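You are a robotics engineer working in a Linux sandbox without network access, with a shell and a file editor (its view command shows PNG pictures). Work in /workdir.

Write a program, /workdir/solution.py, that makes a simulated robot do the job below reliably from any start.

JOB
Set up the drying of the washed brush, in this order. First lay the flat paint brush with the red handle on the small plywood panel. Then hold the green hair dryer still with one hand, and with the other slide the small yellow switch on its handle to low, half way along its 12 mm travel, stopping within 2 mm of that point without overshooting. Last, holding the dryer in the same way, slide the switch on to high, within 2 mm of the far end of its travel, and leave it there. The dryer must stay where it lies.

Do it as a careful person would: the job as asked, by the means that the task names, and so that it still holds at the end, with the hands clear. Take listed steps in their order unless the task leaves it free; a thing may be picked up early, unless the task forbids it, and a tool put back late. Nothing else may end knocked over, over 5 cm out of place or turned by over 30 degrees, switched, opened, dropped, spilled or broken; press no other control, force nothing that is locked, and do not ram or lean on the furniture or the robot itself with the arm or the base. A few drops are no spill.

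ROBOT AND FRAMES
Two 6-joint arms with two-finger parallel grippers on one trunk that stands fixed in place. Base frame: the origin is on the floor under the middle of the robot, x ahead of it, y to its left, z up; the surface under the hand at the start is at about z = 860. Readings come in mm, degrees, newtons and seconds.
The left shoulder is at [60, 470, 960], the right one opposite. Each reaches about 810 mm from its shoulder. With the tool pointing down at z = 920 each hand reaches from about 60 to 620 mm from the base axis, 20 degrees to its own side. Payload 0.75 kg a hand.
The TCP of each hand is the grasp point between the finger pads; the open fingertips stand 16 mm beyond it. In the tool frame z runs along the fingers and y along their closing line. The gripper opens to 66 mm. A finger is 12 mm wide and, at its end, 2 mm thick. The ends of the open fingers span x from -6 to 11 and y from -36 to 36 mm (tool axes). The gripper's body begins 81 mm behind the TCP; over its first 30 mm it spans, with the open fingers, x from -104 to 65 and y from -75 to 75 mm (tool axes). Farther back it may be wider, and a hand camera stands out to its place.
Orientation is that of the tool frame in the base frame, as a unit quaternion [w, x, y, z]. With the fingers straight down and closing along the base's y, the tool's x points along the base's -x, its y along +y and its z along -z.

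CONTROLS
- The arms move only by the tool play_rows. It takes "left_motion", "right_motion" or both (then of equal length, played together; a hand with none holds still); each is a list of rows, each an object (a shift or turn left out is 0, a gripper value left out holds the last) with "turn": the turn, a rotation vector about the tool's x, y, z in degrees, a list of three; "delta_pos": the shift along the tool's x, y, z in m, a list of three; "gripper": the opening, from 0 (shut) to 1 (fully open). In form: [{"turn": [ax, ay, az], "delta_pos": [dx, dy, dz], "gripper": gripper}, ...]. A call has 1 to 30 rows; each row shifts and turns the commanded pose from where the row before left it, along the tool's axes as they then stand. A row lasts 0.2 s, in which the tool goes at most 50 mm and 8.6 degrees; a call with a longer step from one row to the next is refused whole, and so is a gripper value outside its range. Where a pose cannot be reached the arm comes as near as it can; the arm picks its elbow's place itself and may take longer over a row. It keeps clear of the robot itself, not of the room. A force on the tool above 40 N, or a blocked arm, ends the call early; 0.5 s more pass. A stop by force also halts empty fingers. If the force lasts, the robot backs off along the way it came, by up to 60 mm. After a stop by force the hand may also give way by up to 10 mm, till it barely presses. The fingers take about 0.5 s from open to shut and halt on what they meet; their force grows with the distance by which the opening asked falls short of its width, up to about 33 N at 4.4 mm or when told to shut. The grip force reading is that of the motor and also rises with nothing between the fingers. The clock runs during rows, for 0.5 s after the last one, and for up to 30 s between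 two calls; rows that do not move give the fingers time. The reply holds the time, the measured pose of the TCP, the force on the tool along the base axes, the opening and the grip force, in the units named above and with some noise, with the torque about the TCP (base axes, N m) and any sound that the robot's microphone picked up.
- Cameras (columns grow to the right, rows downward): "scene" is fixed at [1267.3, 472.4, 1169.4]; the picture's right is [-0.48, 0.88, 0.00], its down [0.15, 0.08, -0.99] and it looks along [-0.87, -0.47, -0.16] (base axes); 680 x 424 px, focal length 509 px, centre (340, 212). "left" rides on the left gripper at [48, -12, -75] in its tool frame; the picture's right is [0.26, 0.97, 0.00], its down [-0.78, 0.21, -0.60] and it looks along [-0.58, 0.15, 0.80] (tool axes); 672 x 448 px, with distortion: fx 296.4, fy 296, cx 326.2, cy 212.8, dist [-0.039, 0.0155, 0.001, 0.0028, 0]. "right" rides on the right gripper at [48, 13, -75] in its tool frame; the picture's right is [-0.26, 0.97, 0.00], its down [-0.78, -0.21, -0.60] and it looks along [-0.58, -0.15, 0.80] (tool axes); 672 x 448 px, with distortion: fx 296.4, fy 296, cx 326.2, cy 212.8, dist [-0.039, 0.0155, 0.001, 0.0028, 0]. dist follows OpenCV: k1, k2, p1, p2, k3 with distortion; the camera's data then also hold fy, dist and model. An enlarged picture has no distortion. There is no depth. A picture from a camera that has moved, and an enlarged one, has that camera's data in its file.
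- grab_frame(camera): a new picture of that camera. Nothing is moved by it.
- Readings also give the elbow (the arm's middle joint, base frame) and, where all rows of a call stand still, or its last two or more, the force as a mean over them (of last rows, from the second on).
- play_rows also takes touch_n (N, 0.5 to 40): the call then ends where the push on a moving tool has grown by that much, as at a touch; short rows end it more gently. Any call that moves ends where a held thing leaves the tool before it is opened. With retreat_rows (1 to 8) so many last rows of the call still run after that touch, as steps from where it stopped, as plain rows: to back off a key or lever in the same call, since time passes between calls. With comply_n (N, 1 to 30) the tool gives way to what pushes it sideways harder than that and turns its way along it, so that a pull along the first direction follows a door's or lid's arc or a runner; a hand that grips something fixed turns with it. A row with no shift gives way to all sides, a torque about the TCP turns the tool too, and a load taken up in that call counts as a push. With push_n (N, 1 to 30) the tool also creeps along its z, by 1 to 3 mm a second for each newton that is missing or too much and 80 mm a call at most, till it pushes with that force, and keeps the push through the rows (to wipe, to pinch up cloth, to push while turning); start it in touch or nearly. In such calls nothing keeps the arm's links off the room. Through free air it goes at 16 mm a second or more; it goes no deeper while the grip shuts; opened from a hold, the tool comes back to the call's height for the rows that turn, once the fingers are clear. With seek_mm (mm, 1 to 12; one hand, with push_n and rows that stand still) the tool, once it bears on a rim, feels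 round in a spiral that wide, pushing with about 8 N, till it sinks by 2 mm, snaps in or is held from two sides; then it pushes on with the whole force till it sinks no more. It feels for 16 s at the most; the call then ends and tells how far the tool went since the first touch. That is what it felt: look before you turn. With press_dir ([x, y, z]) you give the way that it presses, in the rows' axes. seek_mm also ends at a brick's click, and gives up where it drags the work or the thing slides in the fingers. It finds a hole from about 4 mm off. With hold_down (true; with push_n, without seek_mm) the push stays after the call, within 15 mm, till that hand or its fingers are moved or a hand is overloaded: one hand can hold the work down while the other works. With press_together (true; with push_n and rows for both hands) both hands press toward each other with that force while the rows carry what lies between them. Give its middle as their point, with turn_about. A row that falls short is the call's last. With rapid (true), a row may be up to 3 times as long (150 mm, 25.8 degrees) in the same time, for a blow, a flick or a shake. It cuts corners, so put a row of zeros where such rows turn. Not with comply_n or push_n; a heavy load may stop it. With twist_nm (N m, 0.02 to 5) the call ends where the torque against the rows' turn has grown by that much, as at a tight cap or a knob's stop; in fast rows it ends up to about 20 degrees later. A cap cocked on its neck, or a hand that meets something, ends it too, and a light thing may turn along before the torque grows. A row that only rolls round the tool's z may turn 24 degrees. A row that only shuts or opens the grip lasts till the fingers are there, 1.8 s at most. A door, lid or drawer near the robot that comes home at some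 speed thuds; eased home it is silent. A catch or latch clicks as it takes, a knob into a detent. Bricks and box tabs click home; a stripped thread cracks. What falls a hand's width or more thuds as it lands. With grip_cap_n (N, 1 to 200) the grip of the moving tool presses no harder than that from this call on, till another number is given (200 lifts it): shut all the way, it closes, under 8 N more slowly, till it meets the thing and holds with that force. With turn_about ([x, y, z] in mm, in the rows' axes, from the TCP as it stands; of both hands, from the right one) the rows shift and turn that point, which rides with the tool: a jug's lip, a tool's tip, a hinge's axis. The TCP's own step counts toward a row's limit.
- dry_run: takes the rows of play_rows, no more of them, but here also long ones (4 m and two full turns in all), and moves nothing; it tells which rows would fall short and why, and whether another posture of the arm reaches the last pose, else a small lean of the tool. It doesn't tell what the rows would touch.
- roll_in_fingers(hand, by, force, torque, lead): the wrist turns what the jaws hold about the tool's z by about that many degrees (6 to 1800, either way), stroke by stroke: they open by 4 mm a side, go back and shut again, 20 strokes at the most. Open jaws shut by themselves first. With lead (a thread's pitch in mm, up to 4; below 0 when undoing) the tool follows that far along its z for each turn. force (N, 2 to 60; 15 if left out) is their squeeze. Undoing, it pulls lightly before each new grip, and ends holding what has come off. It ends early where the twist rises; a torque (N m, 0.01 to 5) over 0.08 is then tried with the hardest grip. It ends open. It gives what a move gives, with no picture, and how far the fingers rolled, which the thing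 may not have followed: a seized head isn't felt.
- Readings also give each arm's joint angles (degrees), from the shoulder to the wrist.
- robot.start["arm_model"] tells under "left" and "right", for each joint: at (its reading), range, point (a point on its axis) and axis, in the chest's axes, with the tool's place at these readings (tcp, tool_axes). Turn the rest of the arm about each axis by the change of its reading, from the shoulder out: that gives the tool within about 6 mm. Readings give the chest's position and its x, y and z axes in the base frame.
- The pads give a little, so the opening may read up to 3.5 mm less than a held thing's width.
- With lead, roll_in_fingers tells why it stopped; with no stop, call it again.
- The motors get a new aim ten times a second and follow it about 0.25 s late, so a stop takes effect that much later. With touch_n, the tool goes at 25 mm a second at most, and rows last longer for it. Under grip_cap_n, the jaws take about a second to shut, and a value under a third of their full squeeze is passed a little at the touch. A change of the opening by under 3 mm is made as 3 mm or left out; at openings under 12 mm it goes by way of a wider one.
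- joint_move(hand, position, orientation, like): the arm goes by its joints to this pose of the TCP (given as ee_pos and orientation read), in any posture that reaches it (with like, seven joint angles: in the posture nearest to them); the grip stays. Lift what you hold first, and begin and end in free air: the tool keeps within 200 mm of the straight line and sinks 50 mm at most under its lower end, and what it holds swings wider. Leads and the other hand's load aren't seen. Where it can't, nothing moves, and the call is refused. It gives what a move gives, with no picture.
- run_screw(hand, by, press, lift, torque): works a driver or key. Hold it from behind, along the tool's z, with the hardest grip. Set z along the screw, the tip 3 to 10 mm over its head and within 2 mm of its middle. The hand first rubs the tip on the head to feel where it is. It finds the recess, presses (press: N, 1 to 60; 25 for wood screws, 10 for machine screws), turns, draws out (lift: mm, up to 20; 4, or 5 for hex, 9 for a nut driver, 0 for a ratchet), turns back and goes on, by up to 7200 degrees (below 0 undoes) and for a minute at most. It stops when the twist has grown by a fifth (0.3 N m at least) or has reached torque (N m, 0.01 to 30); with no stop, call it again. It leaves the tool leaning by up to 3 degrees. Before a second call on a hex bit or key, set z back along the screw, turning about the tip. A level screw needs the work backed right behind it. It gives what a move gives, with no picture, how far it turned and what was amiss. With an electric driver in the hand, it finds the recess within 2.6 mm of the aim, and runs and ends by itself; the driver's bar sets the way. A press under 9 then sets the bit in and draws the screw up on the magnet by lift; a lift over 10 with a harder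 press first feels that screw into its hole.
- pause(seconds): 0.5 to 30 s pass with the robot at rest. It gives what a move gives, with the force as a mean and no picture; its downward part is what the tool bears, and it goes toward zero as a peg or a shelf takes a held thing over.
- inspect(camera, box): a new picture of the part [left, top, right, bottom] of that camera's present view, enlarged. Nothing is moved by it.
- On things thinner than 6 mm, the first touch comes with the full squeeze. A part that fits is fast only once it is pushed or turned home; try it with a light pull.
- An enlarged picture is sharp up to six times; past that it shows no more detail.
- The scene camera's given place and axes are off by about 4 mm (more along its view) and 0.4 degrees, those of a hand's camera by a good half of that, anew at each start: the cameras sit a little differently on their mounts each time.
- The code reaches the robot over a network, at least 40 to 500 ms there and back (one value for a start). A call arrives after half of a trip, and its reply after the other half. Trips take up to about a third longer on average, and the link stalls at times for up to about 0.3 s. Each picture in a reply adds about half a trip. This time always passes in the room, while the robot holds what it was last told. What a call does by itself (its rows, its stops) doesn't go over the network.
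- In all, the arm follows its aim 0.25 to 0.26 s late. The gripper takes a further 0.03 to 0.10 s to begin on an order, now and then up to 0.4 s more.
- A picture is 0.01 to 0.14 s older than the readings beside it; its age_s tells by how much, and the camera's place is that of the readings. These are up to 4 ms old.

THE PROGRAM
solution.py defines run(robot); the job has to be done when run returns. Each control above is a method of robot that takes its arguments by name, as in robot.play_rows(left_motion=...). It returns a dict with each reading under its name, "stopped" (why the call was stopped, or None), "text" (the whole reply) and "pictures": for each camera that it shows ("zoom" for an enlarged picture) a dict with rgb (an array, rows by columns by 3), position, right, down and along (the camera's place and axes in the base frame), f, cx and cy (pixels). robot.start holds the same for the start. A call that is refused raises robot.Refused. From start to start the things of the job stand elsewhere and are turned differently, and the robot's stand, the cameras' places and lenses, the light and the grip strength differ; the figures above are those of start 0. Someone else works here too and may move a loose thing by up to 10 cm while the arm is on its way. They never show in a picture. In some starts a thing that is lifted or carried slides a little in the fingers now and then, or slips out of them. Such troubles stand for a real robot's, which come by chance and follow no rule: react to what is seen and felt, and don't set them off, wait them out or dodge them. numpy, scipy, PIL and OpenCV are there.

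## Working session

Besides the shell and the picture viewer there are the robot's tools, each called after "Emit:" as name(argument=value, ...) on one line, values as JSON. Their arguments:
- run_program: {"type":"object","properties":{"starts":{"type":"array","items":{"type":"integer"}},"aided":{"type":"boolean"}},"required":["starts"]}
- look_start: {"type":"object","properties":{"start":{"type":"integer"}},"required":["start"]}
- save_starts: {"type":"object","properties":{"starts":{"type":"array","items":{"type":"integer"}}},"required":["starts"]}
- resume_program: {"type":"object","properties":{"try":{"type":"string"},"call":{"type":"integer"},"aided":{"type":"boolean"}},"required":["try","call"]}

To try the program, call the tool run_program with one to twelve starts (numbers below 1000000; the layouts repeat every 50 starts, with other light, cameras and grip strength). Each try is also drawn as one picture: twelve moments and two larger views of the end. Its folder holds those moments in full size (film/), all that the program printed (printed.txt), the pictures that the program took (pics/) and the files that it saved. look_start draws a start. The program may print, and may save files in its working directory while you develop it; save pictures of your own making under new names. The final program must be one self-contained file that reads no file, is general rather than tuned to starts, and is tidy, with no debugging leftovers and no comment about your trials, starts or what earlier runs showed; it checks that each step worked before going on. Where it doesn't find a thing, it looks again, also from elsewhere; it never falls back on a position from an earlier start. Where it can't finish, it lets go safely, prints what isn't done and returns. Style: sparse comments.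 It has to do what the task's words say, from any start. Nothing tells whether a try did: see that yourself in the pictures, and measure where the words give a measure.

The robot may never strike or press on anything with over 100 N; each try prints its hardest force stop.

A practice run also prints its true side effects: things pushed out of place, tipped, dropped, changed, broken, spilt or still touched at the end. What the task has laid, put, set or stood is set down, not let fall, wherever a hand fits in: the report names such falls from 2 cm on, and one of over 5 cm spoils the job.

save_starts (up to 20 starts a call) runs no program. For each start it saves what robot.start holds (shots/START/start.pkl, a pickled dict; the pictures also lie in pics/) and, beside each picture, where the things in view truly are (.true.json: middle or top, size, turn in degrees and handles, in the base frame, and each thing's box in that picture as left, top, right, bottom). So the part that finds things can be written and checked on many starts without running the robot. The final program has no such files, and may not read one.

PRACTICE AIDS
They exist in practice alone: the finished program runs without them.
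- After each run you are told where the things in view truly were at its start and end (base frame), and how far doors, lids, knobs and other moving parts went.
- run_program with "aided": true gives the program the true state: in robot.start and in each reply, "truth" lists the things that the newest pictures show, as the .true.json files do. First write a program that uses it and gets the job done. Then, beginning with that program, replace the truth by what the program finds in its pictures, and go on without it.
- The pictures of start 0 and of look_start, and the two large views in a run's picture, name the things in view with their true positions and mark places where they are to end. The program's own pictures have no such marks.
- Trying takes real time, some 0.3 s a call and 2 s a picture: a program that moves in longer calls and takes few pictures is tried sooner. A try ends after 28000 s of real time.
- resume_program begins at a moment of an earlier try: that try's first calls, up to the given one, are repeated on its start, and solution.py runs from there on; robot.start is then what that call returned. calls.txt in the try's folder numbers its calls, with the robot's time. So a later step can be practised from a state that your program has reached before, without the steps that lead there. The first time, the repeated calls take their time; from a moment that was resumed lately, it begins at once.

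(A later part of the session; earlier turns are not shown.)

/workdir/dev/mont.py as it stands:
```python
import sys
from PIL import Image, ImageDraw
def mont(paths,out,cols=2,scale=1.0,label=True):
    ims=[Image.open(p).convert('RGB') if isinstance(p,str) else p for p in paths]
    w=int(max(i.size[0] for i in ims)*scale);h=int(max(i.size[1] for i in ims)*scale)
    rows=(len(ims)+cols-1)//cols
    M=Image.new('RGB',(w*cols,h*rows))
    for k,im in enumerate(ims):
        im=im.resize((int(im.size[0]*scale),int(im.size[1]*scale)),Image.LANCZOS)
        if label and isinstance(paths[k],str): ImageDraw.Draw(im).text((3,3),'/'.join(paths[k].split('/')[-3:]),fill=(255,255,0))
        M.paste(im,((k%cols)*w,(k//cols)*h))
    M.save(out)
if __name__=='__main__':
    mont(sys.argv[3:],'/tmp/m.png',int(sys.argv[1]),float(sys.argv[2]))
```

View /tmp/m.png

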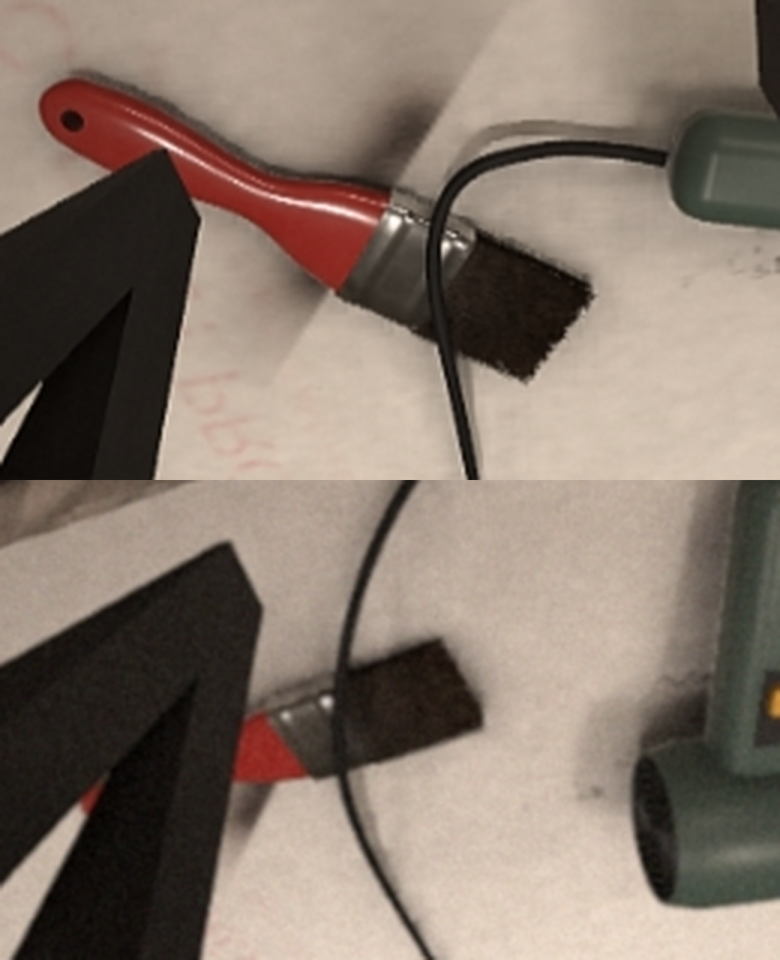

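```bash
cd /workdir; cat > dev/core0.py <<'E'
import math, pickle
import cv2
import numpy as np
from scipy.spatial.transform import Rotation

UP = np.array([0.0, 0.0, 1.0])
def unit(v):
    v = np.asarray(v, float)
    return v / np.linalg.norm(v)
def rot(v):
    return Rotation.from_rotvec(np.asarray(v, float)).as_matrix()
def rotvec(R):
    return Rotation.from_matrix(R).as_rotvec()
def rz(d):
    c, s = math.cos(math.radians(d)), math.sin(math.radians(d))
    return np.array([[c, -s, 0], [s, c, 0], [0, 0, 1.0]])
def ry(d):
    c, s = math.cos(math.radians(d)), math.sin(math.radians(d))
    return np.array([[c, 0, s], [0, 1.0, 0], [-s, 0, c]])
def rx(d):
    c, s = math.cos(math.radians(d)), math.sin(math.radians(d))
    return np.array([[1.0, 0, 0], [0, c, -s], [0, s, c]])
def quat2R(q):
    return Rotation.from_quat([q[1], q[2], q[3], q[0]]).as_matrix()
def tool(z, x):
    z = unit(z); x = unit(np.asarray(x, float) - z * np.dot(x, z))
    return np.column_stack([x, np.cross(z, x), z])
L1, L2, L3, BEND = math.hypot(60, 300), 300.0, 200.0, math.degrees(math.atan2(60, 300))
LO = np.array([-175, -104, 2, -175, -105, -175.0]); HI = np.array([175, 70, 178, 175, 126, 175.0])
class Arm:
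    def __init__(self, bot, name):
        self.bot, self.name = bot, name
        self.sign = 1 if name == 'left' else -1
        self.sh = np.array([60, 470.0 * self.sign, 960])
        self.cmd = self.pose
    @property
    def pose(self):
        r = self.bot.last
        return np.array(r[self.name + '_ee_pos'], float), quat2R(r[self.name + '_orientation'])
    @property
    def q(self):
        q = np.delete(np.array(self.bot.last[self.name + '_joint angles'], float), 2)
        q[[0, 3, 5]] *= -self.sign
        return q
    @property
    def force(self):
        r = self.bot.last
        return np.array(r.get(self.name + '_mean force', r[self.name + '_force']))
    def fk(self, q):
        A = rz(q[0]); F = A @ ry(q[1] + q[2]); R = F @ rz(q[3]) @ ry(q[4]) @ rz(q[5])
        return self.sh + A @ ry(q[1] + BEND) @ UP * L1 + F[:, 2] * L2 + R[:, 2] * L3, R
    def ik(self, p, R, near=None):
        w = p - R[:, 2] * L3 - self.sh
        d = np.linalg.norm(w)
        if d >= L1 + L2 - 1e-3: return None
        yaw = math.degrees(math.atan2(w[1], w[0]))
        el = math.degrees(math.atan2(math.hypot(w[0], w[1]), w[2]))
        a = math.degrees(math.acos((L1 ** 2 + d * d - L2 ** 2) / (2 * L1 * d)))
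        b = math.degrees(math.acos((L2 ** 2 + d * d - L1 ** 2) / (2 * L2 * d)))
        M = (rz(yaw) @ ry(el + b)).T @ R
        pitch = math.degrees(math.acos(np.clip(M[2, 2], -1, 1)))
        r1 = math.degrees(math.atan2(M[1, 2], M[0, 2])); r2 = math.degrees(math.atan2(M[2, 1], -M[2, 0]))
        wrap = lambda x: (x + 180) % 360 - 180
        c = [np.array([yaw, el - a - BEND, a + b + BEND, *t]) for t in ((r1, pitch, r2), (wrap(r1 + 180), -pitch, wrap(r2 + 180)))]
        return min(c, key=lambda q: abs(q[3] - (0 if near is None else near[3])))
    def rows(self, poses):
        out = []
        p0, R0 = self.cmd
        for p, R in poses:
            out.append({'delta_pos': list(R0.T @ (p - p0) / 1000), 'turn': list(np.degrees(rotvec(R0.T @ R)))})
            p0, R0 = p, R
        return out
    def play(self, poses, **kw):
        for i in range(0, len(poses), 30):
            part = poses[i:i + 30]
            r = self.bot.call('play_rows', **{self.name + '_motion': self.rows(part)}, **kw)
            self.cmd = part[-1]
            if r['stopped']:
                print('stopped', r['stopped']); self.cmd = self.pose
                return r
        return r
    def line(self, p, R=None, step=30, turn=7, **kw):
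        p0, R0 = self.cmd; R = R0 if R is None else R; p = np.asarray(p, float)
        w = rotvec(R0.T @ R)
        n = max(1, math.ceil(max(np.linalg.norm(p - p0) / step, np.degrees(np.linalg.norm(w)) / turn)))
        return self.play([(p0 + (p - p0) * k / n, R0 @ rot(w * k / n)) for k in range(1, n + 1)], **kw)
    def sweep(self, p, R, step=35):
        q0 = self.ik(*self.cmd, near=self.q); q1 = self.ik(np.asarray(p, float), R)
        assert q1 is not None and (q1 > LO).all() and (q1 < HI).all(), q1
        n = 1
        while True:
            ps = [self.fk(q0 + (q1 - q0) * k / n) for k in range(n + 1)]
            if all(np.linalg.norm(a[0] - b[0]) < step and np.degrees(np.linalg.norm(rotvec(a[1].T @ b[1]))) < 8 for a, b in zip(ps, ps[1:])): break
            n += 1
        return self.play(ps[1:])
    def grip(self, mm, **kw):
        return self.bot.call('play_rows', **{self.name + '_motion': [{'gripper': mm / 66}]}, **kw)
    def wait(self, n=2):
        return self.bot.call('play_rows', **{self.name + '_motion': [{}] * n})
class Bot:
    def __init__(self, robot):
        self.robot, self.last = robot, robot.start
        self.truth = {t['name']: t for t in robot.start.get('truth', [])}
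        self.log = []
        self.left, self.right = Arm(self, 'left'), Arm(self, 'right')
    def call(self, name, **kw):
        r = getattr(self.robot, name)(**kw)
        if 'left_ee_pos' in r: self.last = r
        self.truth.update({t['name']: t for t in r.get('truth', [])})
        return r
    def snap(self, cam, box=None, tag=''):
        r = self.call('grab_frame', camera=cam) if box is None else self.call('inspect', camera=cam, box=[int(b) for b in box])
        pic = list(r['pictures'].values())[0]
        self.log.append(dict(tag=tag, cam=cam, zoom=box is not None, pic=pic, state={k: v for k, v in self.last.items() if k not in ('pictures', 'text', 'truth')}, truth=dict(self.truth), cmd={a.name: a.cmd for a in (self.left, self.right)}))
        return pic
    def save(self):
        pickle.dump(self.log, open('log.pkl', 'wb'))
def project(c, P):
    R = np.array([c['right'], c['down'], c['along']]); X = (np.atleast_2d(P) - c['position']) @ R.T
    K = np.array([[c['f'], 0, c['cx']], [0, c.get('fy', c['f']), c['cy']], [0, 0, 1]])
    return cv2.projectPoints(X, np.zeros(3), np.zeros(3), K, np.array(c.get('dist', np.zeros(5)), float))[0][:, 0]
def boxat(uv, k, W=672, H=448):
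    w, h = W / k, H / k
    x = np.clip(uv[0] - w / 2, 0, W - w); y = np.clip(uv[1] - h / 2, 0, H - h)
    return [x, y, x + w, y + h]
def yellow(pic):
    hsv = cv2.cvtColor(pic['rgb'], cv2.COLOR_RGB2HSV)
    m = ((hsv[..., 0] > 12) & (hsv[..., 0] < 30) & (hsv[..., 1] > 170) & (hsv[..., 2] > 50)).astype(np.uint8)
    return m
def yellow_near(pic, uv):
    n, l, st, ce = cv2.connectedComponentsWithStats(yellow(pic))
    if n < 2: return uv
    k = 1 + np.argmin(np.linalg.norm(ce[1:] - uv, axis=1) + 1000 * (st[1:, 4] < 15))
    return ce[k] if np.linalg.norm(ce[k] - uv) < 70 else uv
E
cat > dev/e1.py <<'E'
def run(robot):
    b = Bot(robot); R = b.right; L = b.left
    sw = np.array(b.truth['hair dryer switch']['centre']); ax = np.array(b.truth['hair dryer switch']['axis']); H = np.array(b.truth['hair dryer']['centre'])
    B = np.array(b.truth['paint brush']['centre'])
    sc = robot.start['pictures']['scene']
    b.snap('scene', boxat(project(sc, H)[0], 4, 680, 424), 'dryer')
    b.snap('scene', boxat(project(sc, B)[0], 5, 680, 424), 'brush')
    for hand in ('left', 'right'):
        b.snap(hand, [190, 80, 470, 267], 'fingers')
    def aim(P, yaw, dist, tilt, off=(0.25, 0, 0)):
        Rt = rz(yaw) @ ry(180 + tilt)
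        cam = np.array([48, 13, -75.0]); d = unit(unit([-0.58, -0.15, 0.8]) + np.array(off))
        return P - Rt @ (cam + d * dist), Rt
    for yaw, dist, tilt in [(0, 300, 10), (90, 300, 10), (-90, 300, 10), (170, 300, 10), (40, 260, -25)]:
        p, Rt = aim(H, yaw, dist, tilt, (0.45, 0.05, 0.3))
        try: R.sweep(p, Rt)
        except AssertionError as e: print('no', yaw, e); continue
        R.wait()
        print(yaw, R.pose[0] - R.cmd[0], R.q - R.ik(*R.cmd), R.force)
        pic = b.snap('right', None, 'dryer')
        uv = yellow_near(pic, project(pic, sw)[0])
        b.snap('right', boxat(uv, 6), 'switch')
        b.snap('right', boxat(project(pic, H)[0], 2), 'dryer')
    p, Rt = aim(B, 45, 300, 20, (0.45, 0.05, 0.3))
    R.sweep(p, Rt); R.wait()
    pic = b.snap('right', None, 'brush'); b.snap('right', boxat(project(pic, B)[0], 2), 'brush')
    R.sweep([450, -300, 1000], rz(28+90) @ ry(180)); R.wait()
    b.snap('scene', boxat(project(sc, R.pose[0] + [0, 0, 50])[0], 3.5, 680, 424), 'grip')
    R.sweep([450, -300, 1000], rz(43) @ ry(180)); R.wait()
    b.snap('scene', boxat(project(sc, R.pose[0] + [0, 0, 20])[0], 6, 680, 424), 'grip')
    R.grip(0); R.wait()
    b.snap('scene', boxat(project(sc, R.pose[0] + [0, 0, 20])[0], 6, 680, 424), 'grip')
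    b.snap('right', boxat([320, 160], 5), 'closed')
    b.save()
E
cat dev/core0.py dev/e1.py > solution.py
```

```text
(no output)
```

Emit:
run_program(starts=[0], aided=true)

```text
start 0: the program crashed; ended at 21 s after 20 calls; force stops 0; side effects: none; picture: runs/003_start0/film.png
truly, at the start (base frame, mm): paint brush middle [552.0, -397.0, 868.0], turned -136.0 degrees; plywood painting panel middle [406.0, 245.0, 869.0], turned 85.0 degrees; hair dryer middle [401.0, -119.0, 891.0], turned -140.0 degrees; hair dryer switch middle [358.0, -134.0, 910.0], slid to -0.0 (shut 0.0, open 12.0); hair dryer impeller middle [399.0, -205.0, 900.0], turned to -0.5 degrees (shut 0.0, open 360.0); spray can cap middle [635.0, 500.0, 1034.0], turned -80.0 degrees; black spray can middle [635.0, 500.0, 943.0], turned -80.0 degrees; webbing spray can middle [597.0, 672.0, 929.0], turned -53.0 degrees; spray can cap middle [770.0, 465.0, 1034.0], turned -105.0 degrees; white spray can middle [770.0, 465.0, 943.0], turned -105.0 degrees; grey painted glass shard middle [421.0, 856.0, 865.0], turned -90.0 degrees
truly, at the end (base frame, mm): paint brush middle [552.0, -397.0, 868.0], turned -136.0 degrees; plywood painting panel middle [406.0, 245.0, 869.0], turned 85.0 degrees; hair dryer middle [401.0, -119.0, 891.0], turned -140.0 degrees; hair dryer switch middle [358.0, -134.0, 910.0], slid to -0.0 (shut 0.0, open 12.0); spray can cap middle [635.0, 500.0, 1034.0], turned -80.0 degrees; black spray can middle [635.0, 500.0, 943.0], turned -80.0 degrees; webbing spray can middle [597.0, 672.0, 929.0], turned -53.0 degrees; spray can cap middle [770.0, 465.0, 1034.0], turned -105.0 degrees; white spray can middle [770.0, 465.0, 943.0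], turned -105.0 degrees; grey painted glass shard middle [421.0, 856.0, 865.0], turned -90.0 degrees
truly, parts that move: hair dryer switch slides from 0 (shut) to 12 (open) mm: -0 at the start, -0 to -0 on the way, -0 at the end; hair dryer impeller turns from 0 (shut) to 360 (open) degrees: -0.5 at the start, -0.5 to -0.5 on the way, -0.5 at the end
no 0 None
no 90 None
-90 [-0.6851525  -1.43361634  2.29124989] [-0.0524863  -0.37059294  0.25750456 -0.10419518 -0.17220973 -0.28824009] [-15.75 -12.41 -11.9 ]
170 [  2.81754757   2.68773733 -12.10875011] [ 7.38097250e-04  1.55840581e+00 -1.37507270e-02 -2.73123750e-01
 -1.33710122e-01  2.01954588e-01] [14.14 18.79  9.78]
40 [ 0.76393727  2.002132   -8.39893458] [ 3.14915029e-01  1.47261775e+00 -5.26088740e-01 -5.42102010e-01
  5.38219637e-01  9.49887772e-04] [ 9.9  13.38  4.35]
Traceback (most recent call last):
  File "solution.py", line 159, in run
    R.sweep(p, Rt); R.wait()
    ~~~~~~~^^^^^^^
  File "solution.py", line 89, in sweep
    assert q1 is not None and (q1 > LO).all() and (q1 < HI).all(), q1
           ^^^^^^^^^^^^^^^^^^^^^^^^^^^^^^^^^^^^^^^^^^^^^^^^^^^^^^
AssertionError: None
```

```bash
cd /workdir; cat > dev/e1.py <<'E'
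def run(robot):
    b = Bot(robot); R = b.right; L = b.left
    sw = np.array(b.truth['hair dryer switch']['centre']); ax = np.array(b.truth['hair dryer switch']['axis']); H = np.array(b.truth['hair dryer']['centre'])
    B = np.array(b.truth['paint brush']['centre'])
    sc = robot.start['pictures']['scene']
    b.snap('scene', boxat(project(sc, H)[0], 4, 680, 424), 'dryer')
    b.snap('scene', boxat(project(sc, B)[0], 5, 680, 424), 'brush')
    for hand in ('left', 'right'):
        b.snap(hand, [190, 80, 470, 267], 'fingers')
    def aim(P, az, el, dist):
        d = -np.array([math.cos(math.radians(az)) * math.cos(math.radians(el)), math.sin(math.radians(az)) * math.cos(math.radians(el)), math.sin(math.radians(el))])
        cam = np.array([48, 13, -75.0]); dt = unit([-0.25, -0.15, 0.95])
        A = Rotation.align_vectors([d], [dt])[0].as_matrix()
        best = None
        for roll in range(0, 360, 10):
            Rt = rot(d * math.radians(roll)) @ A
            p = P - Rt @ (cam + dt * dist); q = R.ik(p, Rt)
            if q is None or (q < LO + 8).any() or (q > HI - 8).any() or abs(q[4]) < 15 or p[2] < 985: continue
            c = abs(q[5]) + abs(q[3])
            if best is None or c < best[0]: best = c, p, Rt
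        return best
    for az, el, dist in [(0, 89, 280), (-140, 40, 330), (-90, 45, 320), (-50, 60, 280), (170, 55, 280), (-120, 70, 230)]:
        a = aim(H, az, el, dist)
        if a is None: print('no', az, el); continue
        R.sweep(a[1], a[2])
        R.wait()
        print(az, (R.pose[0] - R.cmd[0]).round(1), (R.q - R.ik(*R.cmd)).round(2), R.force)
        pic = b.snap('right', None, 'dryer')
        uv = yellow_near(pic, project(pic, sw)[0])
        b.snap('right', boxat(uv, 6), 'switch')
        b.snap('right', boxat(project(pic, H)[0], 2), 'dryer')
    a = aim(B, 180, 80, 280)
    R.sweep(a[1], a[2]); R.wait()
    pic = b.snap('right', None, 'brush'); b.snap('right', boxat(project(pic, B)[0], 2), 'brush')
    R.sweep([450, -300, 1000], rz(43+90) @ ry(180)); R.wait()
    b.snap('scene', boxat(project(sc, R.pose[0] + [0, 0, 80])[0], 3, 680, 424), 'grip')
    R.sweep([450, -300, 1000], rz(43) @ ry(180)); R.wait()
    b.snap('scene', boxat(project(sc, R.pose[0] + [0, 0, 30])[0], 6, 680, 424), 'grip')
    R.grip(0); R.wait()
    b.snap('scene', boxat(project(sc, R.pose[0] + [0, 0, 30])[0], 6, 680, 424), 'grip')
    b.snap('right', boxat([320, 160], 5), 'closed')
    b.save()
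E
cat dev/core0.py dev/e1.py > solution.py
```

```text
(no output)
```

Emit:
run_program(starts=[0], aided=true)

```text
start 0: the program ran to its end; ended at 42 s after 48 calls; force stops 0; side effects: none; picture: runs/004_start0/film.png
truly, at the start (base frame, mm): paint brush middle [552.0, -397.0, 868.0], turned -136.0 degrees; plywood painting panel middle [406.0, 245.0, 869.0], turned 85.0 degrees; hair dryer middle [401.0, -119.0, 891.0], turned -140.0 degrees; hair dryer switch middle [358.0, -134.0, 910.0], slid to -0.0 (shut 0.0, open 12.0); hair dryer impeller middle [399.0, -205.0, 900.0], turned to -0.5 degrees (shut 0.0, open 360.0); spray can cap middle [635.0, 500.0, 1034.0], turned -80.0 degrees; black spray can middle [635.0, 500.0, 943.0], turned -80.0 degrees; webbing spray can middle [597.0, 672.0, 929.0], turned -53.0 degrees; spray can cap middle [770.0, 465.0, 1034.0], turned -105.0 degrees; white spray can middle [770.0, 465.0, 943.0], turned -105.0 degrees; grey painted glass shard middle [421.0, 856.0, 865.0], turned -90.0 degrees
truly, at the end (base frame, mm): paint brush middle [552.0, -397.0, 868.0], turned -136.0 degrees; plywood painting panel middle [406.0, 245.0, 869.0], turned 85.0 degrees; hair dryer middle [401.0, -119.0, 891.0], turned -140.0 degrees; hair dryer switch middle [358.0, -134.0, 910.0], slid to -0.0 (shut 0.0, open 12.0); spray can cap middle [635.0, 500.0, 1034.0], turned -80.0 degrees; black spray can middle [635.0, 500.0, 943.0], turned -80.0 degrees; webbing spray can middle [597.0, 672.0, 929.0], turned -53.0 degrees; spray can cap middle [770.0, 465.0, 1034.0], turned -105.0 degrees; white spray can middle [770.0, 465.0, 943.0], turned -105.0 degrees; hair dryer cord middle [843.0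, -325.0, 869.0]; grey painted glass shard middle [421.0, 856.0, 865.0], turned -90.0 degrees
truly, parts that move: hair dryer switch slides from 0 (shut) to 12 (open) mm: -0 at the start, -0 to -0 on the way, -0 at the end; hair dryer impeller turns from 0 (shut) to 360 (open) degrees: -0.5 at the start, -0.5 to -0.5 on the way, -0.5 at the end; spray nozzle slides from 0 (shut) to 3 (open) mm: -0 at the start, -0 to -0 on the way, -0 at the end
0 [-1.5 -1.2  0.4] [ 0.07 -0.85  1.38 -0.33 -0.67 -0.46] [-21.75 -16.21 -13.26]
-140 [ 0.5 -0.1 -4. ] [ 0.01  0.63  0.09 -0.19  0.02  0.04] [9.05 8.29 5.17]
-90 [-2.9  0.3  0.6] [ 0.03 -0.51  0.7   0.1  -0.2  -0.25] [-14.45   0.87  -2.86]
-50 [0.4 0.7 2.8] [-0.04  0.15 -0.56  0.6   0.06  0.32] [-27.27  -8.66  -7.52]
170 [  2.3   1.5 -13.1] [-0.08  2.08 -0.47 -0.25  0.48 -0.04] [ 8.41 20.53  4.09]
-120 [  1.2   3.6 -12.2] [ 0.35  2.12 -0.97 -0.34  0.62  0.38] [17.31 14.06  4.56]
```

```bash
cd /workdir; ls runs/004_start0 ; cat > dev/showlog.py <<'E'
import sys,pickle
sys.path.insert(0,'/workdir/dev')
from mont import *
log=pickle.load(open(sys.argv[1]+'/log.pkl','rb'))
if len(sys.argv)<3:
    for i,e in enumerate(log): print(i,e['tag'],e['cam'],e['zoom'],round(e['pic']['f']))
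else:
    ims=[]
    for i in sys.argv[4:]:
        im=Image.fromarray(log[int(i)]['pic']['rgb']); ImageDraw.Draw(im).text((3,3),i+' '+log[int(i)]['tag'],fill=(255,255,0)); ims.append(im)
    mont(ims,'/tmp/m.png',int(sys.argv[2]),float(sys.argv[3]))
E
python3 dev/showlog.py runs/004_start0; python3 dev/showlog.py runs/004_start0 3 1 5 6 8 9 11 12 14 15 23
```

```text
calls.txt
film
film.png
log.pkl
pics
printed.txt
solution.py
0 dryer scene True 2037
1 brush scene True 2540
2 fingers left True 698
3 fingers right True 698
4 dryer right False 296
5 switch right True 1687
6 dryer right True 575
7 dryer right False 296
8 switch right True 1720
9 dryer right True 575
10 dryer right False 296
11 switch right True 1691
12 dryer right True 575
13 dryer right False 296
14 switch right True 1708
15 dryer right True 575
16 dryer right False 296
17 switch right True 1700
18 dryer right True 575
19 dryer right False 296
20 switch right True 1714
21 dryer right True 575
22 brush right False 296
23 brush right True 575
24 grip scene True 1520
25 grip scene True 3037
26 grip scene True 3064
27 closed right True 1465
```

View /tmp/m.png

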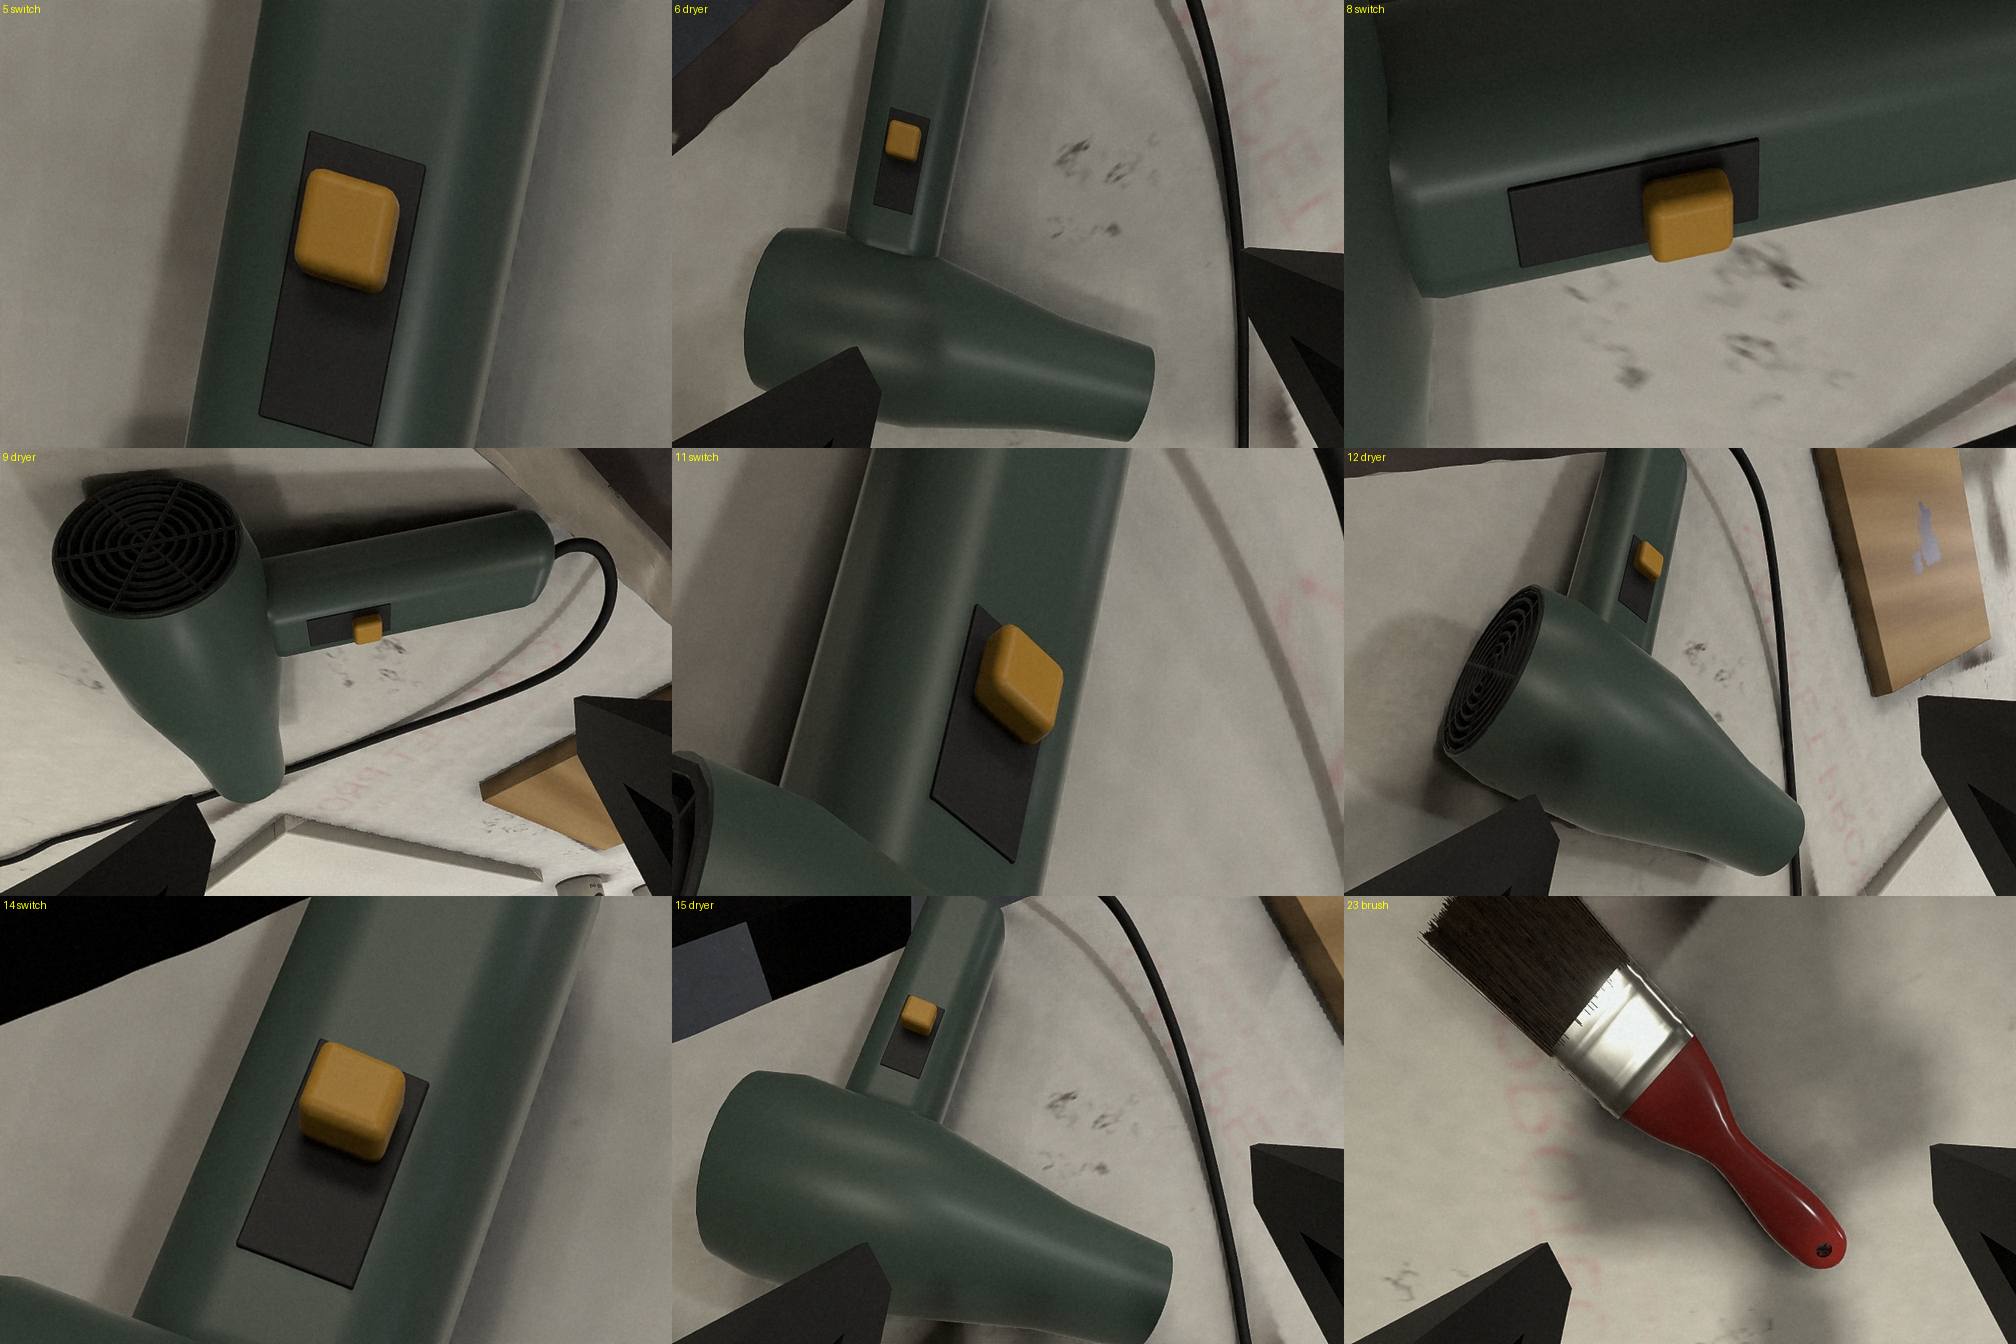

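```bash
cd /workdir; python3 - <<'E'
import pickle,sys,numpy as np
sys.path.insert(0,'dev')
from mont import *
log=pickle.load(open('runs/004_start0/log.pkl','rb'))
ims=[Image.fromarray((255*(log[i]['pic']['rgb']/255.)**0.55).astype(np.uint8)) for i in (24,25,26,27,2,3)]
mont(ims,'/tmp/m.png',2,1)
for i in (24,25,26,27,2,3): print({k:v for k,v in log[i]['pic'].items() if k in('f','cx','cy')}, log[i]['state']['right_ee_pos'])
E
```

```text
{'f': 1520.3, 'cx': 750.6, 'cy': 325.5} [453.6, -299.1, 989.1]
{'f': 3037.1, 'cx': 1151.2, 'cy': 301.5} [451.1, -299.1, 989.3]
{'f': 3064.0, 'cx': 1155.4, 'cy': 302.3} [450.7, -298.9, 989.5]
{'f': 1465.0, 'cx': 370.5, 'cy': 490.0} [450.7, -298.9, 989.5]
{'f': 697.8, 'cx': 328.5, 'cy': 318.8} [331.4, -320.2, 1092.8]
{'f': 697.8, 'cx': 328.5, 'cy': 318.8} [331.4, -320.2, 1092.8]
```

View /tmp/m.png

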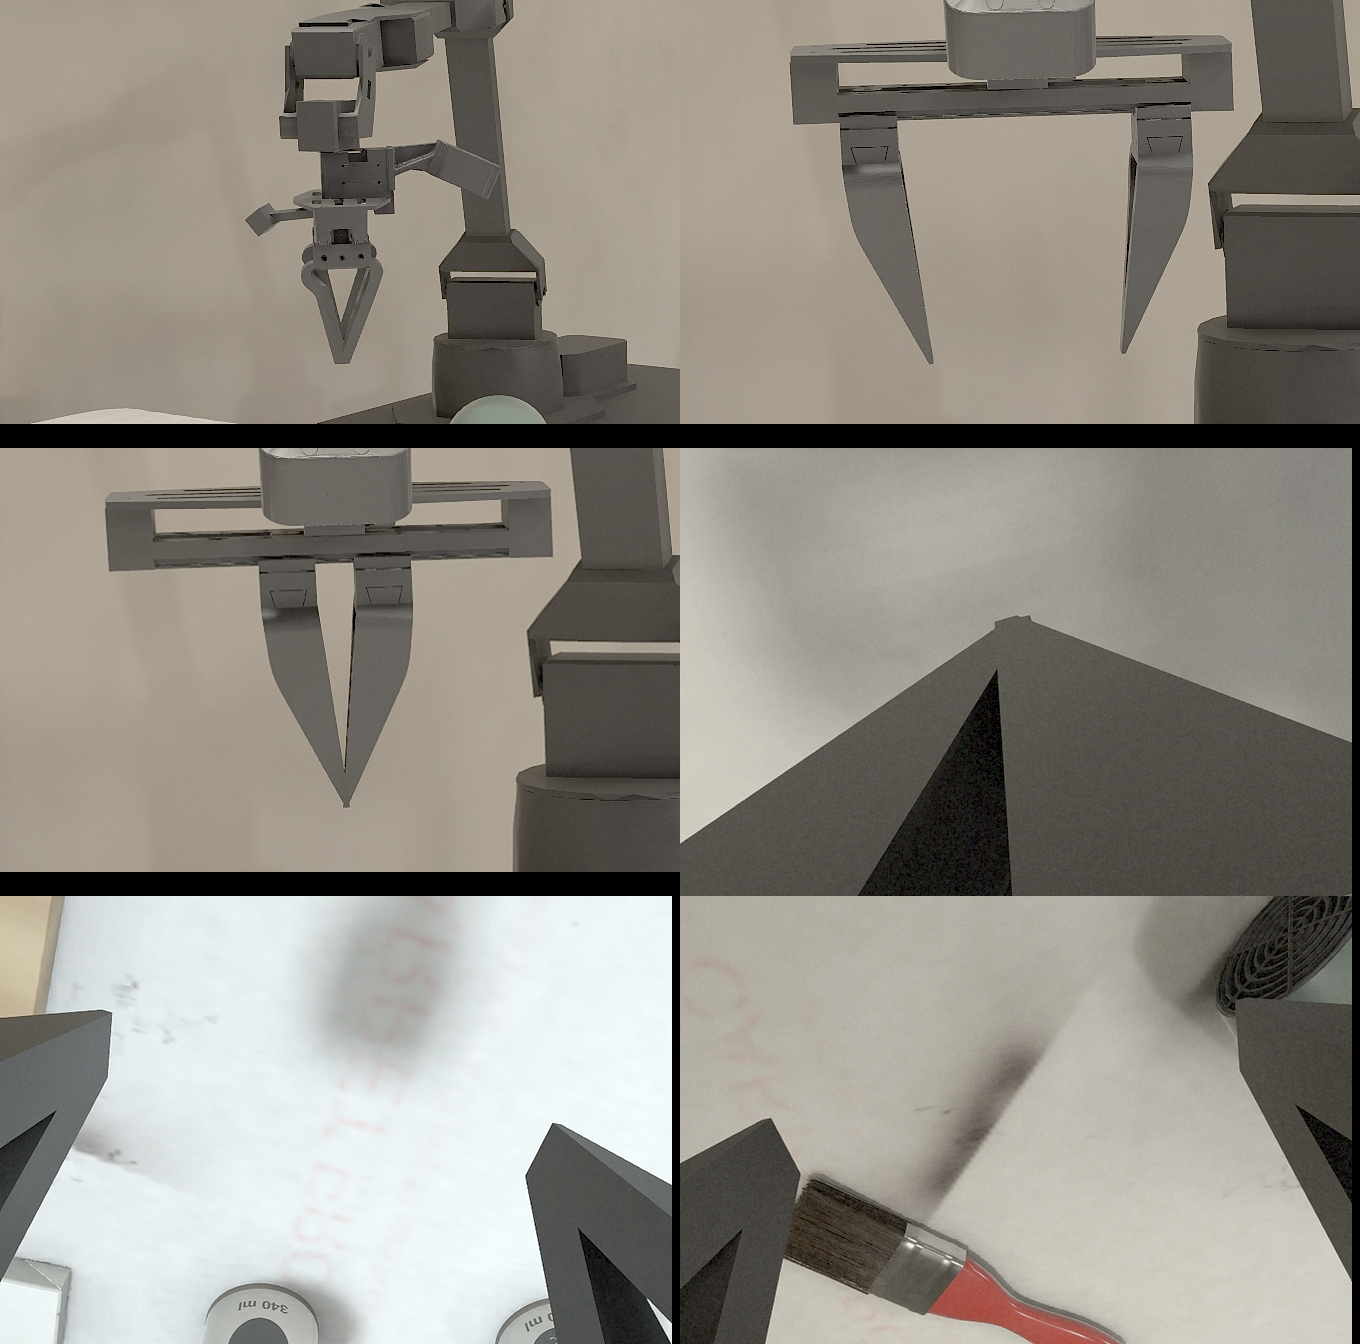

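```bash
cd /workdir; cat > /tmp/col.py <<'E'
import json,pickle,glob,sys,numpy as np,cv2
import importlib.util
print(importlib.util.find_spec('matplotlib'))
out=[]
for s in [0,3,4,5,9,11,13,16]:
    d=pickle.load(open(f'shots/{s}/start.pkl','rb'))
    row=[]
    for cam in ['right','scene']:
        rgb=d['pictures'][cam]['rgb'].astype(np.float32)
        g=cv2.GaussianBlur(rgb,(0,0),1.0)
        lum=g.mean(2)
        ok=(lum>np.percentile(lum,75))&(g.max(2)<250)
        w=np.median(g[ok],axis=0)
        n=g/w
        L=np.log(n+0.03)
        a=L[...,1]-L[...,0]; b=L[...,1]-L[...,2]
        T={}
        for x in json.load(open(f'shots/{s}/pics/000_{cam}.true.json'))['things']: T[x['name']]=x
        msg=f'{s} {cam} white {w.round()}'
        for nm,key in (('hair dryer',a),('paint brush',-a),('hair dryer switch',b),('plywood painting panel',b)):
            if nm in T and 'box' in T[nm]:
                l,t,r,bt=[max(0,v) for v in T[nm]['box']]
                k=key[t:bt,l:r]
                if k.size<10: continue
                sel=k>=np.percentile(k,85)
                msg+=f' | {nm[:5]}{nm[-3:]} a={np.median(a[t:bt,l:r][sel]):.2f} b={np.median(b[t:bt,l:r][sel]):.2f} l={np.median(n[t:bt,l:r][sel][:,1]):.2f}'
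        print(msg)
        row.append(cv2.resize(np.clip(128+a*400,0,255).astype(np.uint8),(448,290)))
        row.append(cv2.resize(np.clip(100+b*150,0,255).astype(np.uint8),(448,290)))
    out.append(np.hstack(row))
cv2.imwrite('/tmp/m.png',np.vstack(out[:5]))
print({str(x['size']) for s in range(20) for x in json.load(open(f'shots/{s}/pics/000_scene.true.json'))['things'] if x['name']=='hair dryer'})
E
python3 /tmp/col.py
```

```text
None
0 right white [177. 172. 155.] | hair yer a=0.16 b=0.04 l=0.34 | paintush a=-0.89 b=0.08 l=0.23 | hair tch a=-0.30 b=1.00 l=0.27
0 scene white [203. 194. 179.] | hair yer a=0.15 b=0.07 l=0.35 | paintush a=-0.90 b=0.11 l=0.24 | plywonel a=-0.22 b=0.36 l=0.52
3 right white [200. 189. 174.] | hair yer a=0.16 b=0.08 l=0.31 | paintush a=-1.06 b=0.11 l=0.17 | hair tch a=-0.29 b=0.87 l=0.42
3 scene white [207. 200. 184.] | hair yer a=0.14 b=0.07 l=0.28 | paintush a=-0.64 b=0.12 l=0.17 | hair tch a=-0.27 b=0.84 l=0.31 | plywonel a=-0.24 b=0.36 l=0.53
4 right white [208. 193. 171.] | paintush a=-0.43 b=0.05 l=0.43
4 scene white [185. 174. 159.] | hair yer a=0.17 b=0.07 l=0.37 | paintush a=-0.80 b=0.07 l=0.25 | hair tch a=-0.27 b=0.70 l=0.45 | plywonel a=-0.23 b=0.44 l=0.60
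5 right white [211. 204. 188.] | hair yer a=0.15 b=0.07 l=0.32 | paintush a=-0.97 b=0.09 l=0.21
5 scene white [193. 184. 168.] | hair yer a=0.14 b=0.07 l=0.37 | paintush a=-0.75 b=0.07 l=0.24 | plywonel a=-0.23 b=0.42 l=0.58
9 right white [203. 183. 168.] | hair yer a=0.16 b=0.06 l=0.43 | paintush a=-0.24 b=0.10 l=0.16 | hair tch a=-0.24 b=0.72 l=0.77 | plywonel a=-0.23 b=0.37 l=0.26
9 scene white [202. 189. 172.] | hair yer a=0.17 b=0.08 l=0.30 | paintush a=-0.95 b=0.10 l=0.17 | hair tch a=-0.29 b=0.84 l=0.23 | plywonel a=-0.22 b=0.36 l=0.53
11 right white [221. 212. 203.] | hair yer a=0.07 b=0.05 l=0.32 | paintush a=-0.17 b=0.08 l=0.11 | plywonel a=-0.11 b=0.12 l=0.26
11 scene white [228. 219. 202.] | hair yer a=0.15 b=0.05 l=0.31 | paintush a=-0.86 b=0.09 l=0.22 | hair tch a=-0.27 b=0.72 l=0.36 | plywonel a=-0.21 b=0.34 l=0.53
13 right white [221. 207. 187.] | hair yer a=0.13 b=0.06 l=0.39 | paintush a=-1.05 b=0.09 l=0.21 | hair tch a=-0.28 b=0.78 l=0.38
13 scene white [204. 184. 166.] | hair yer a=0.16 b=0.08 l=0.30 | paintush a=-0.94 b=0.09 l=0.21 | hair tch a=-0.28 b=0.78 l=0.31 | plywonel a=-0.22 b=0.37 l=0.57
16 right white [222. 211. 201.] | hair yer a=0.15 b=0.07 l=0.34 | paintush a=-0.18 b=0.14 l=0.12 | hair tch a=-0.26 b=0.69 l=0.41
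16 scene white [193. 181. 166.] | hair yer a=0.15 b=0.07 l=0.34 | paintush a=-0.88 b=0.08 l=0.18 | hair tch a=-0.28 b=0.76 l=0.33 | plywonel a=-0.21 b=0.35 l=0.55
{'[170.0, 212.0, 80.0]'}
```

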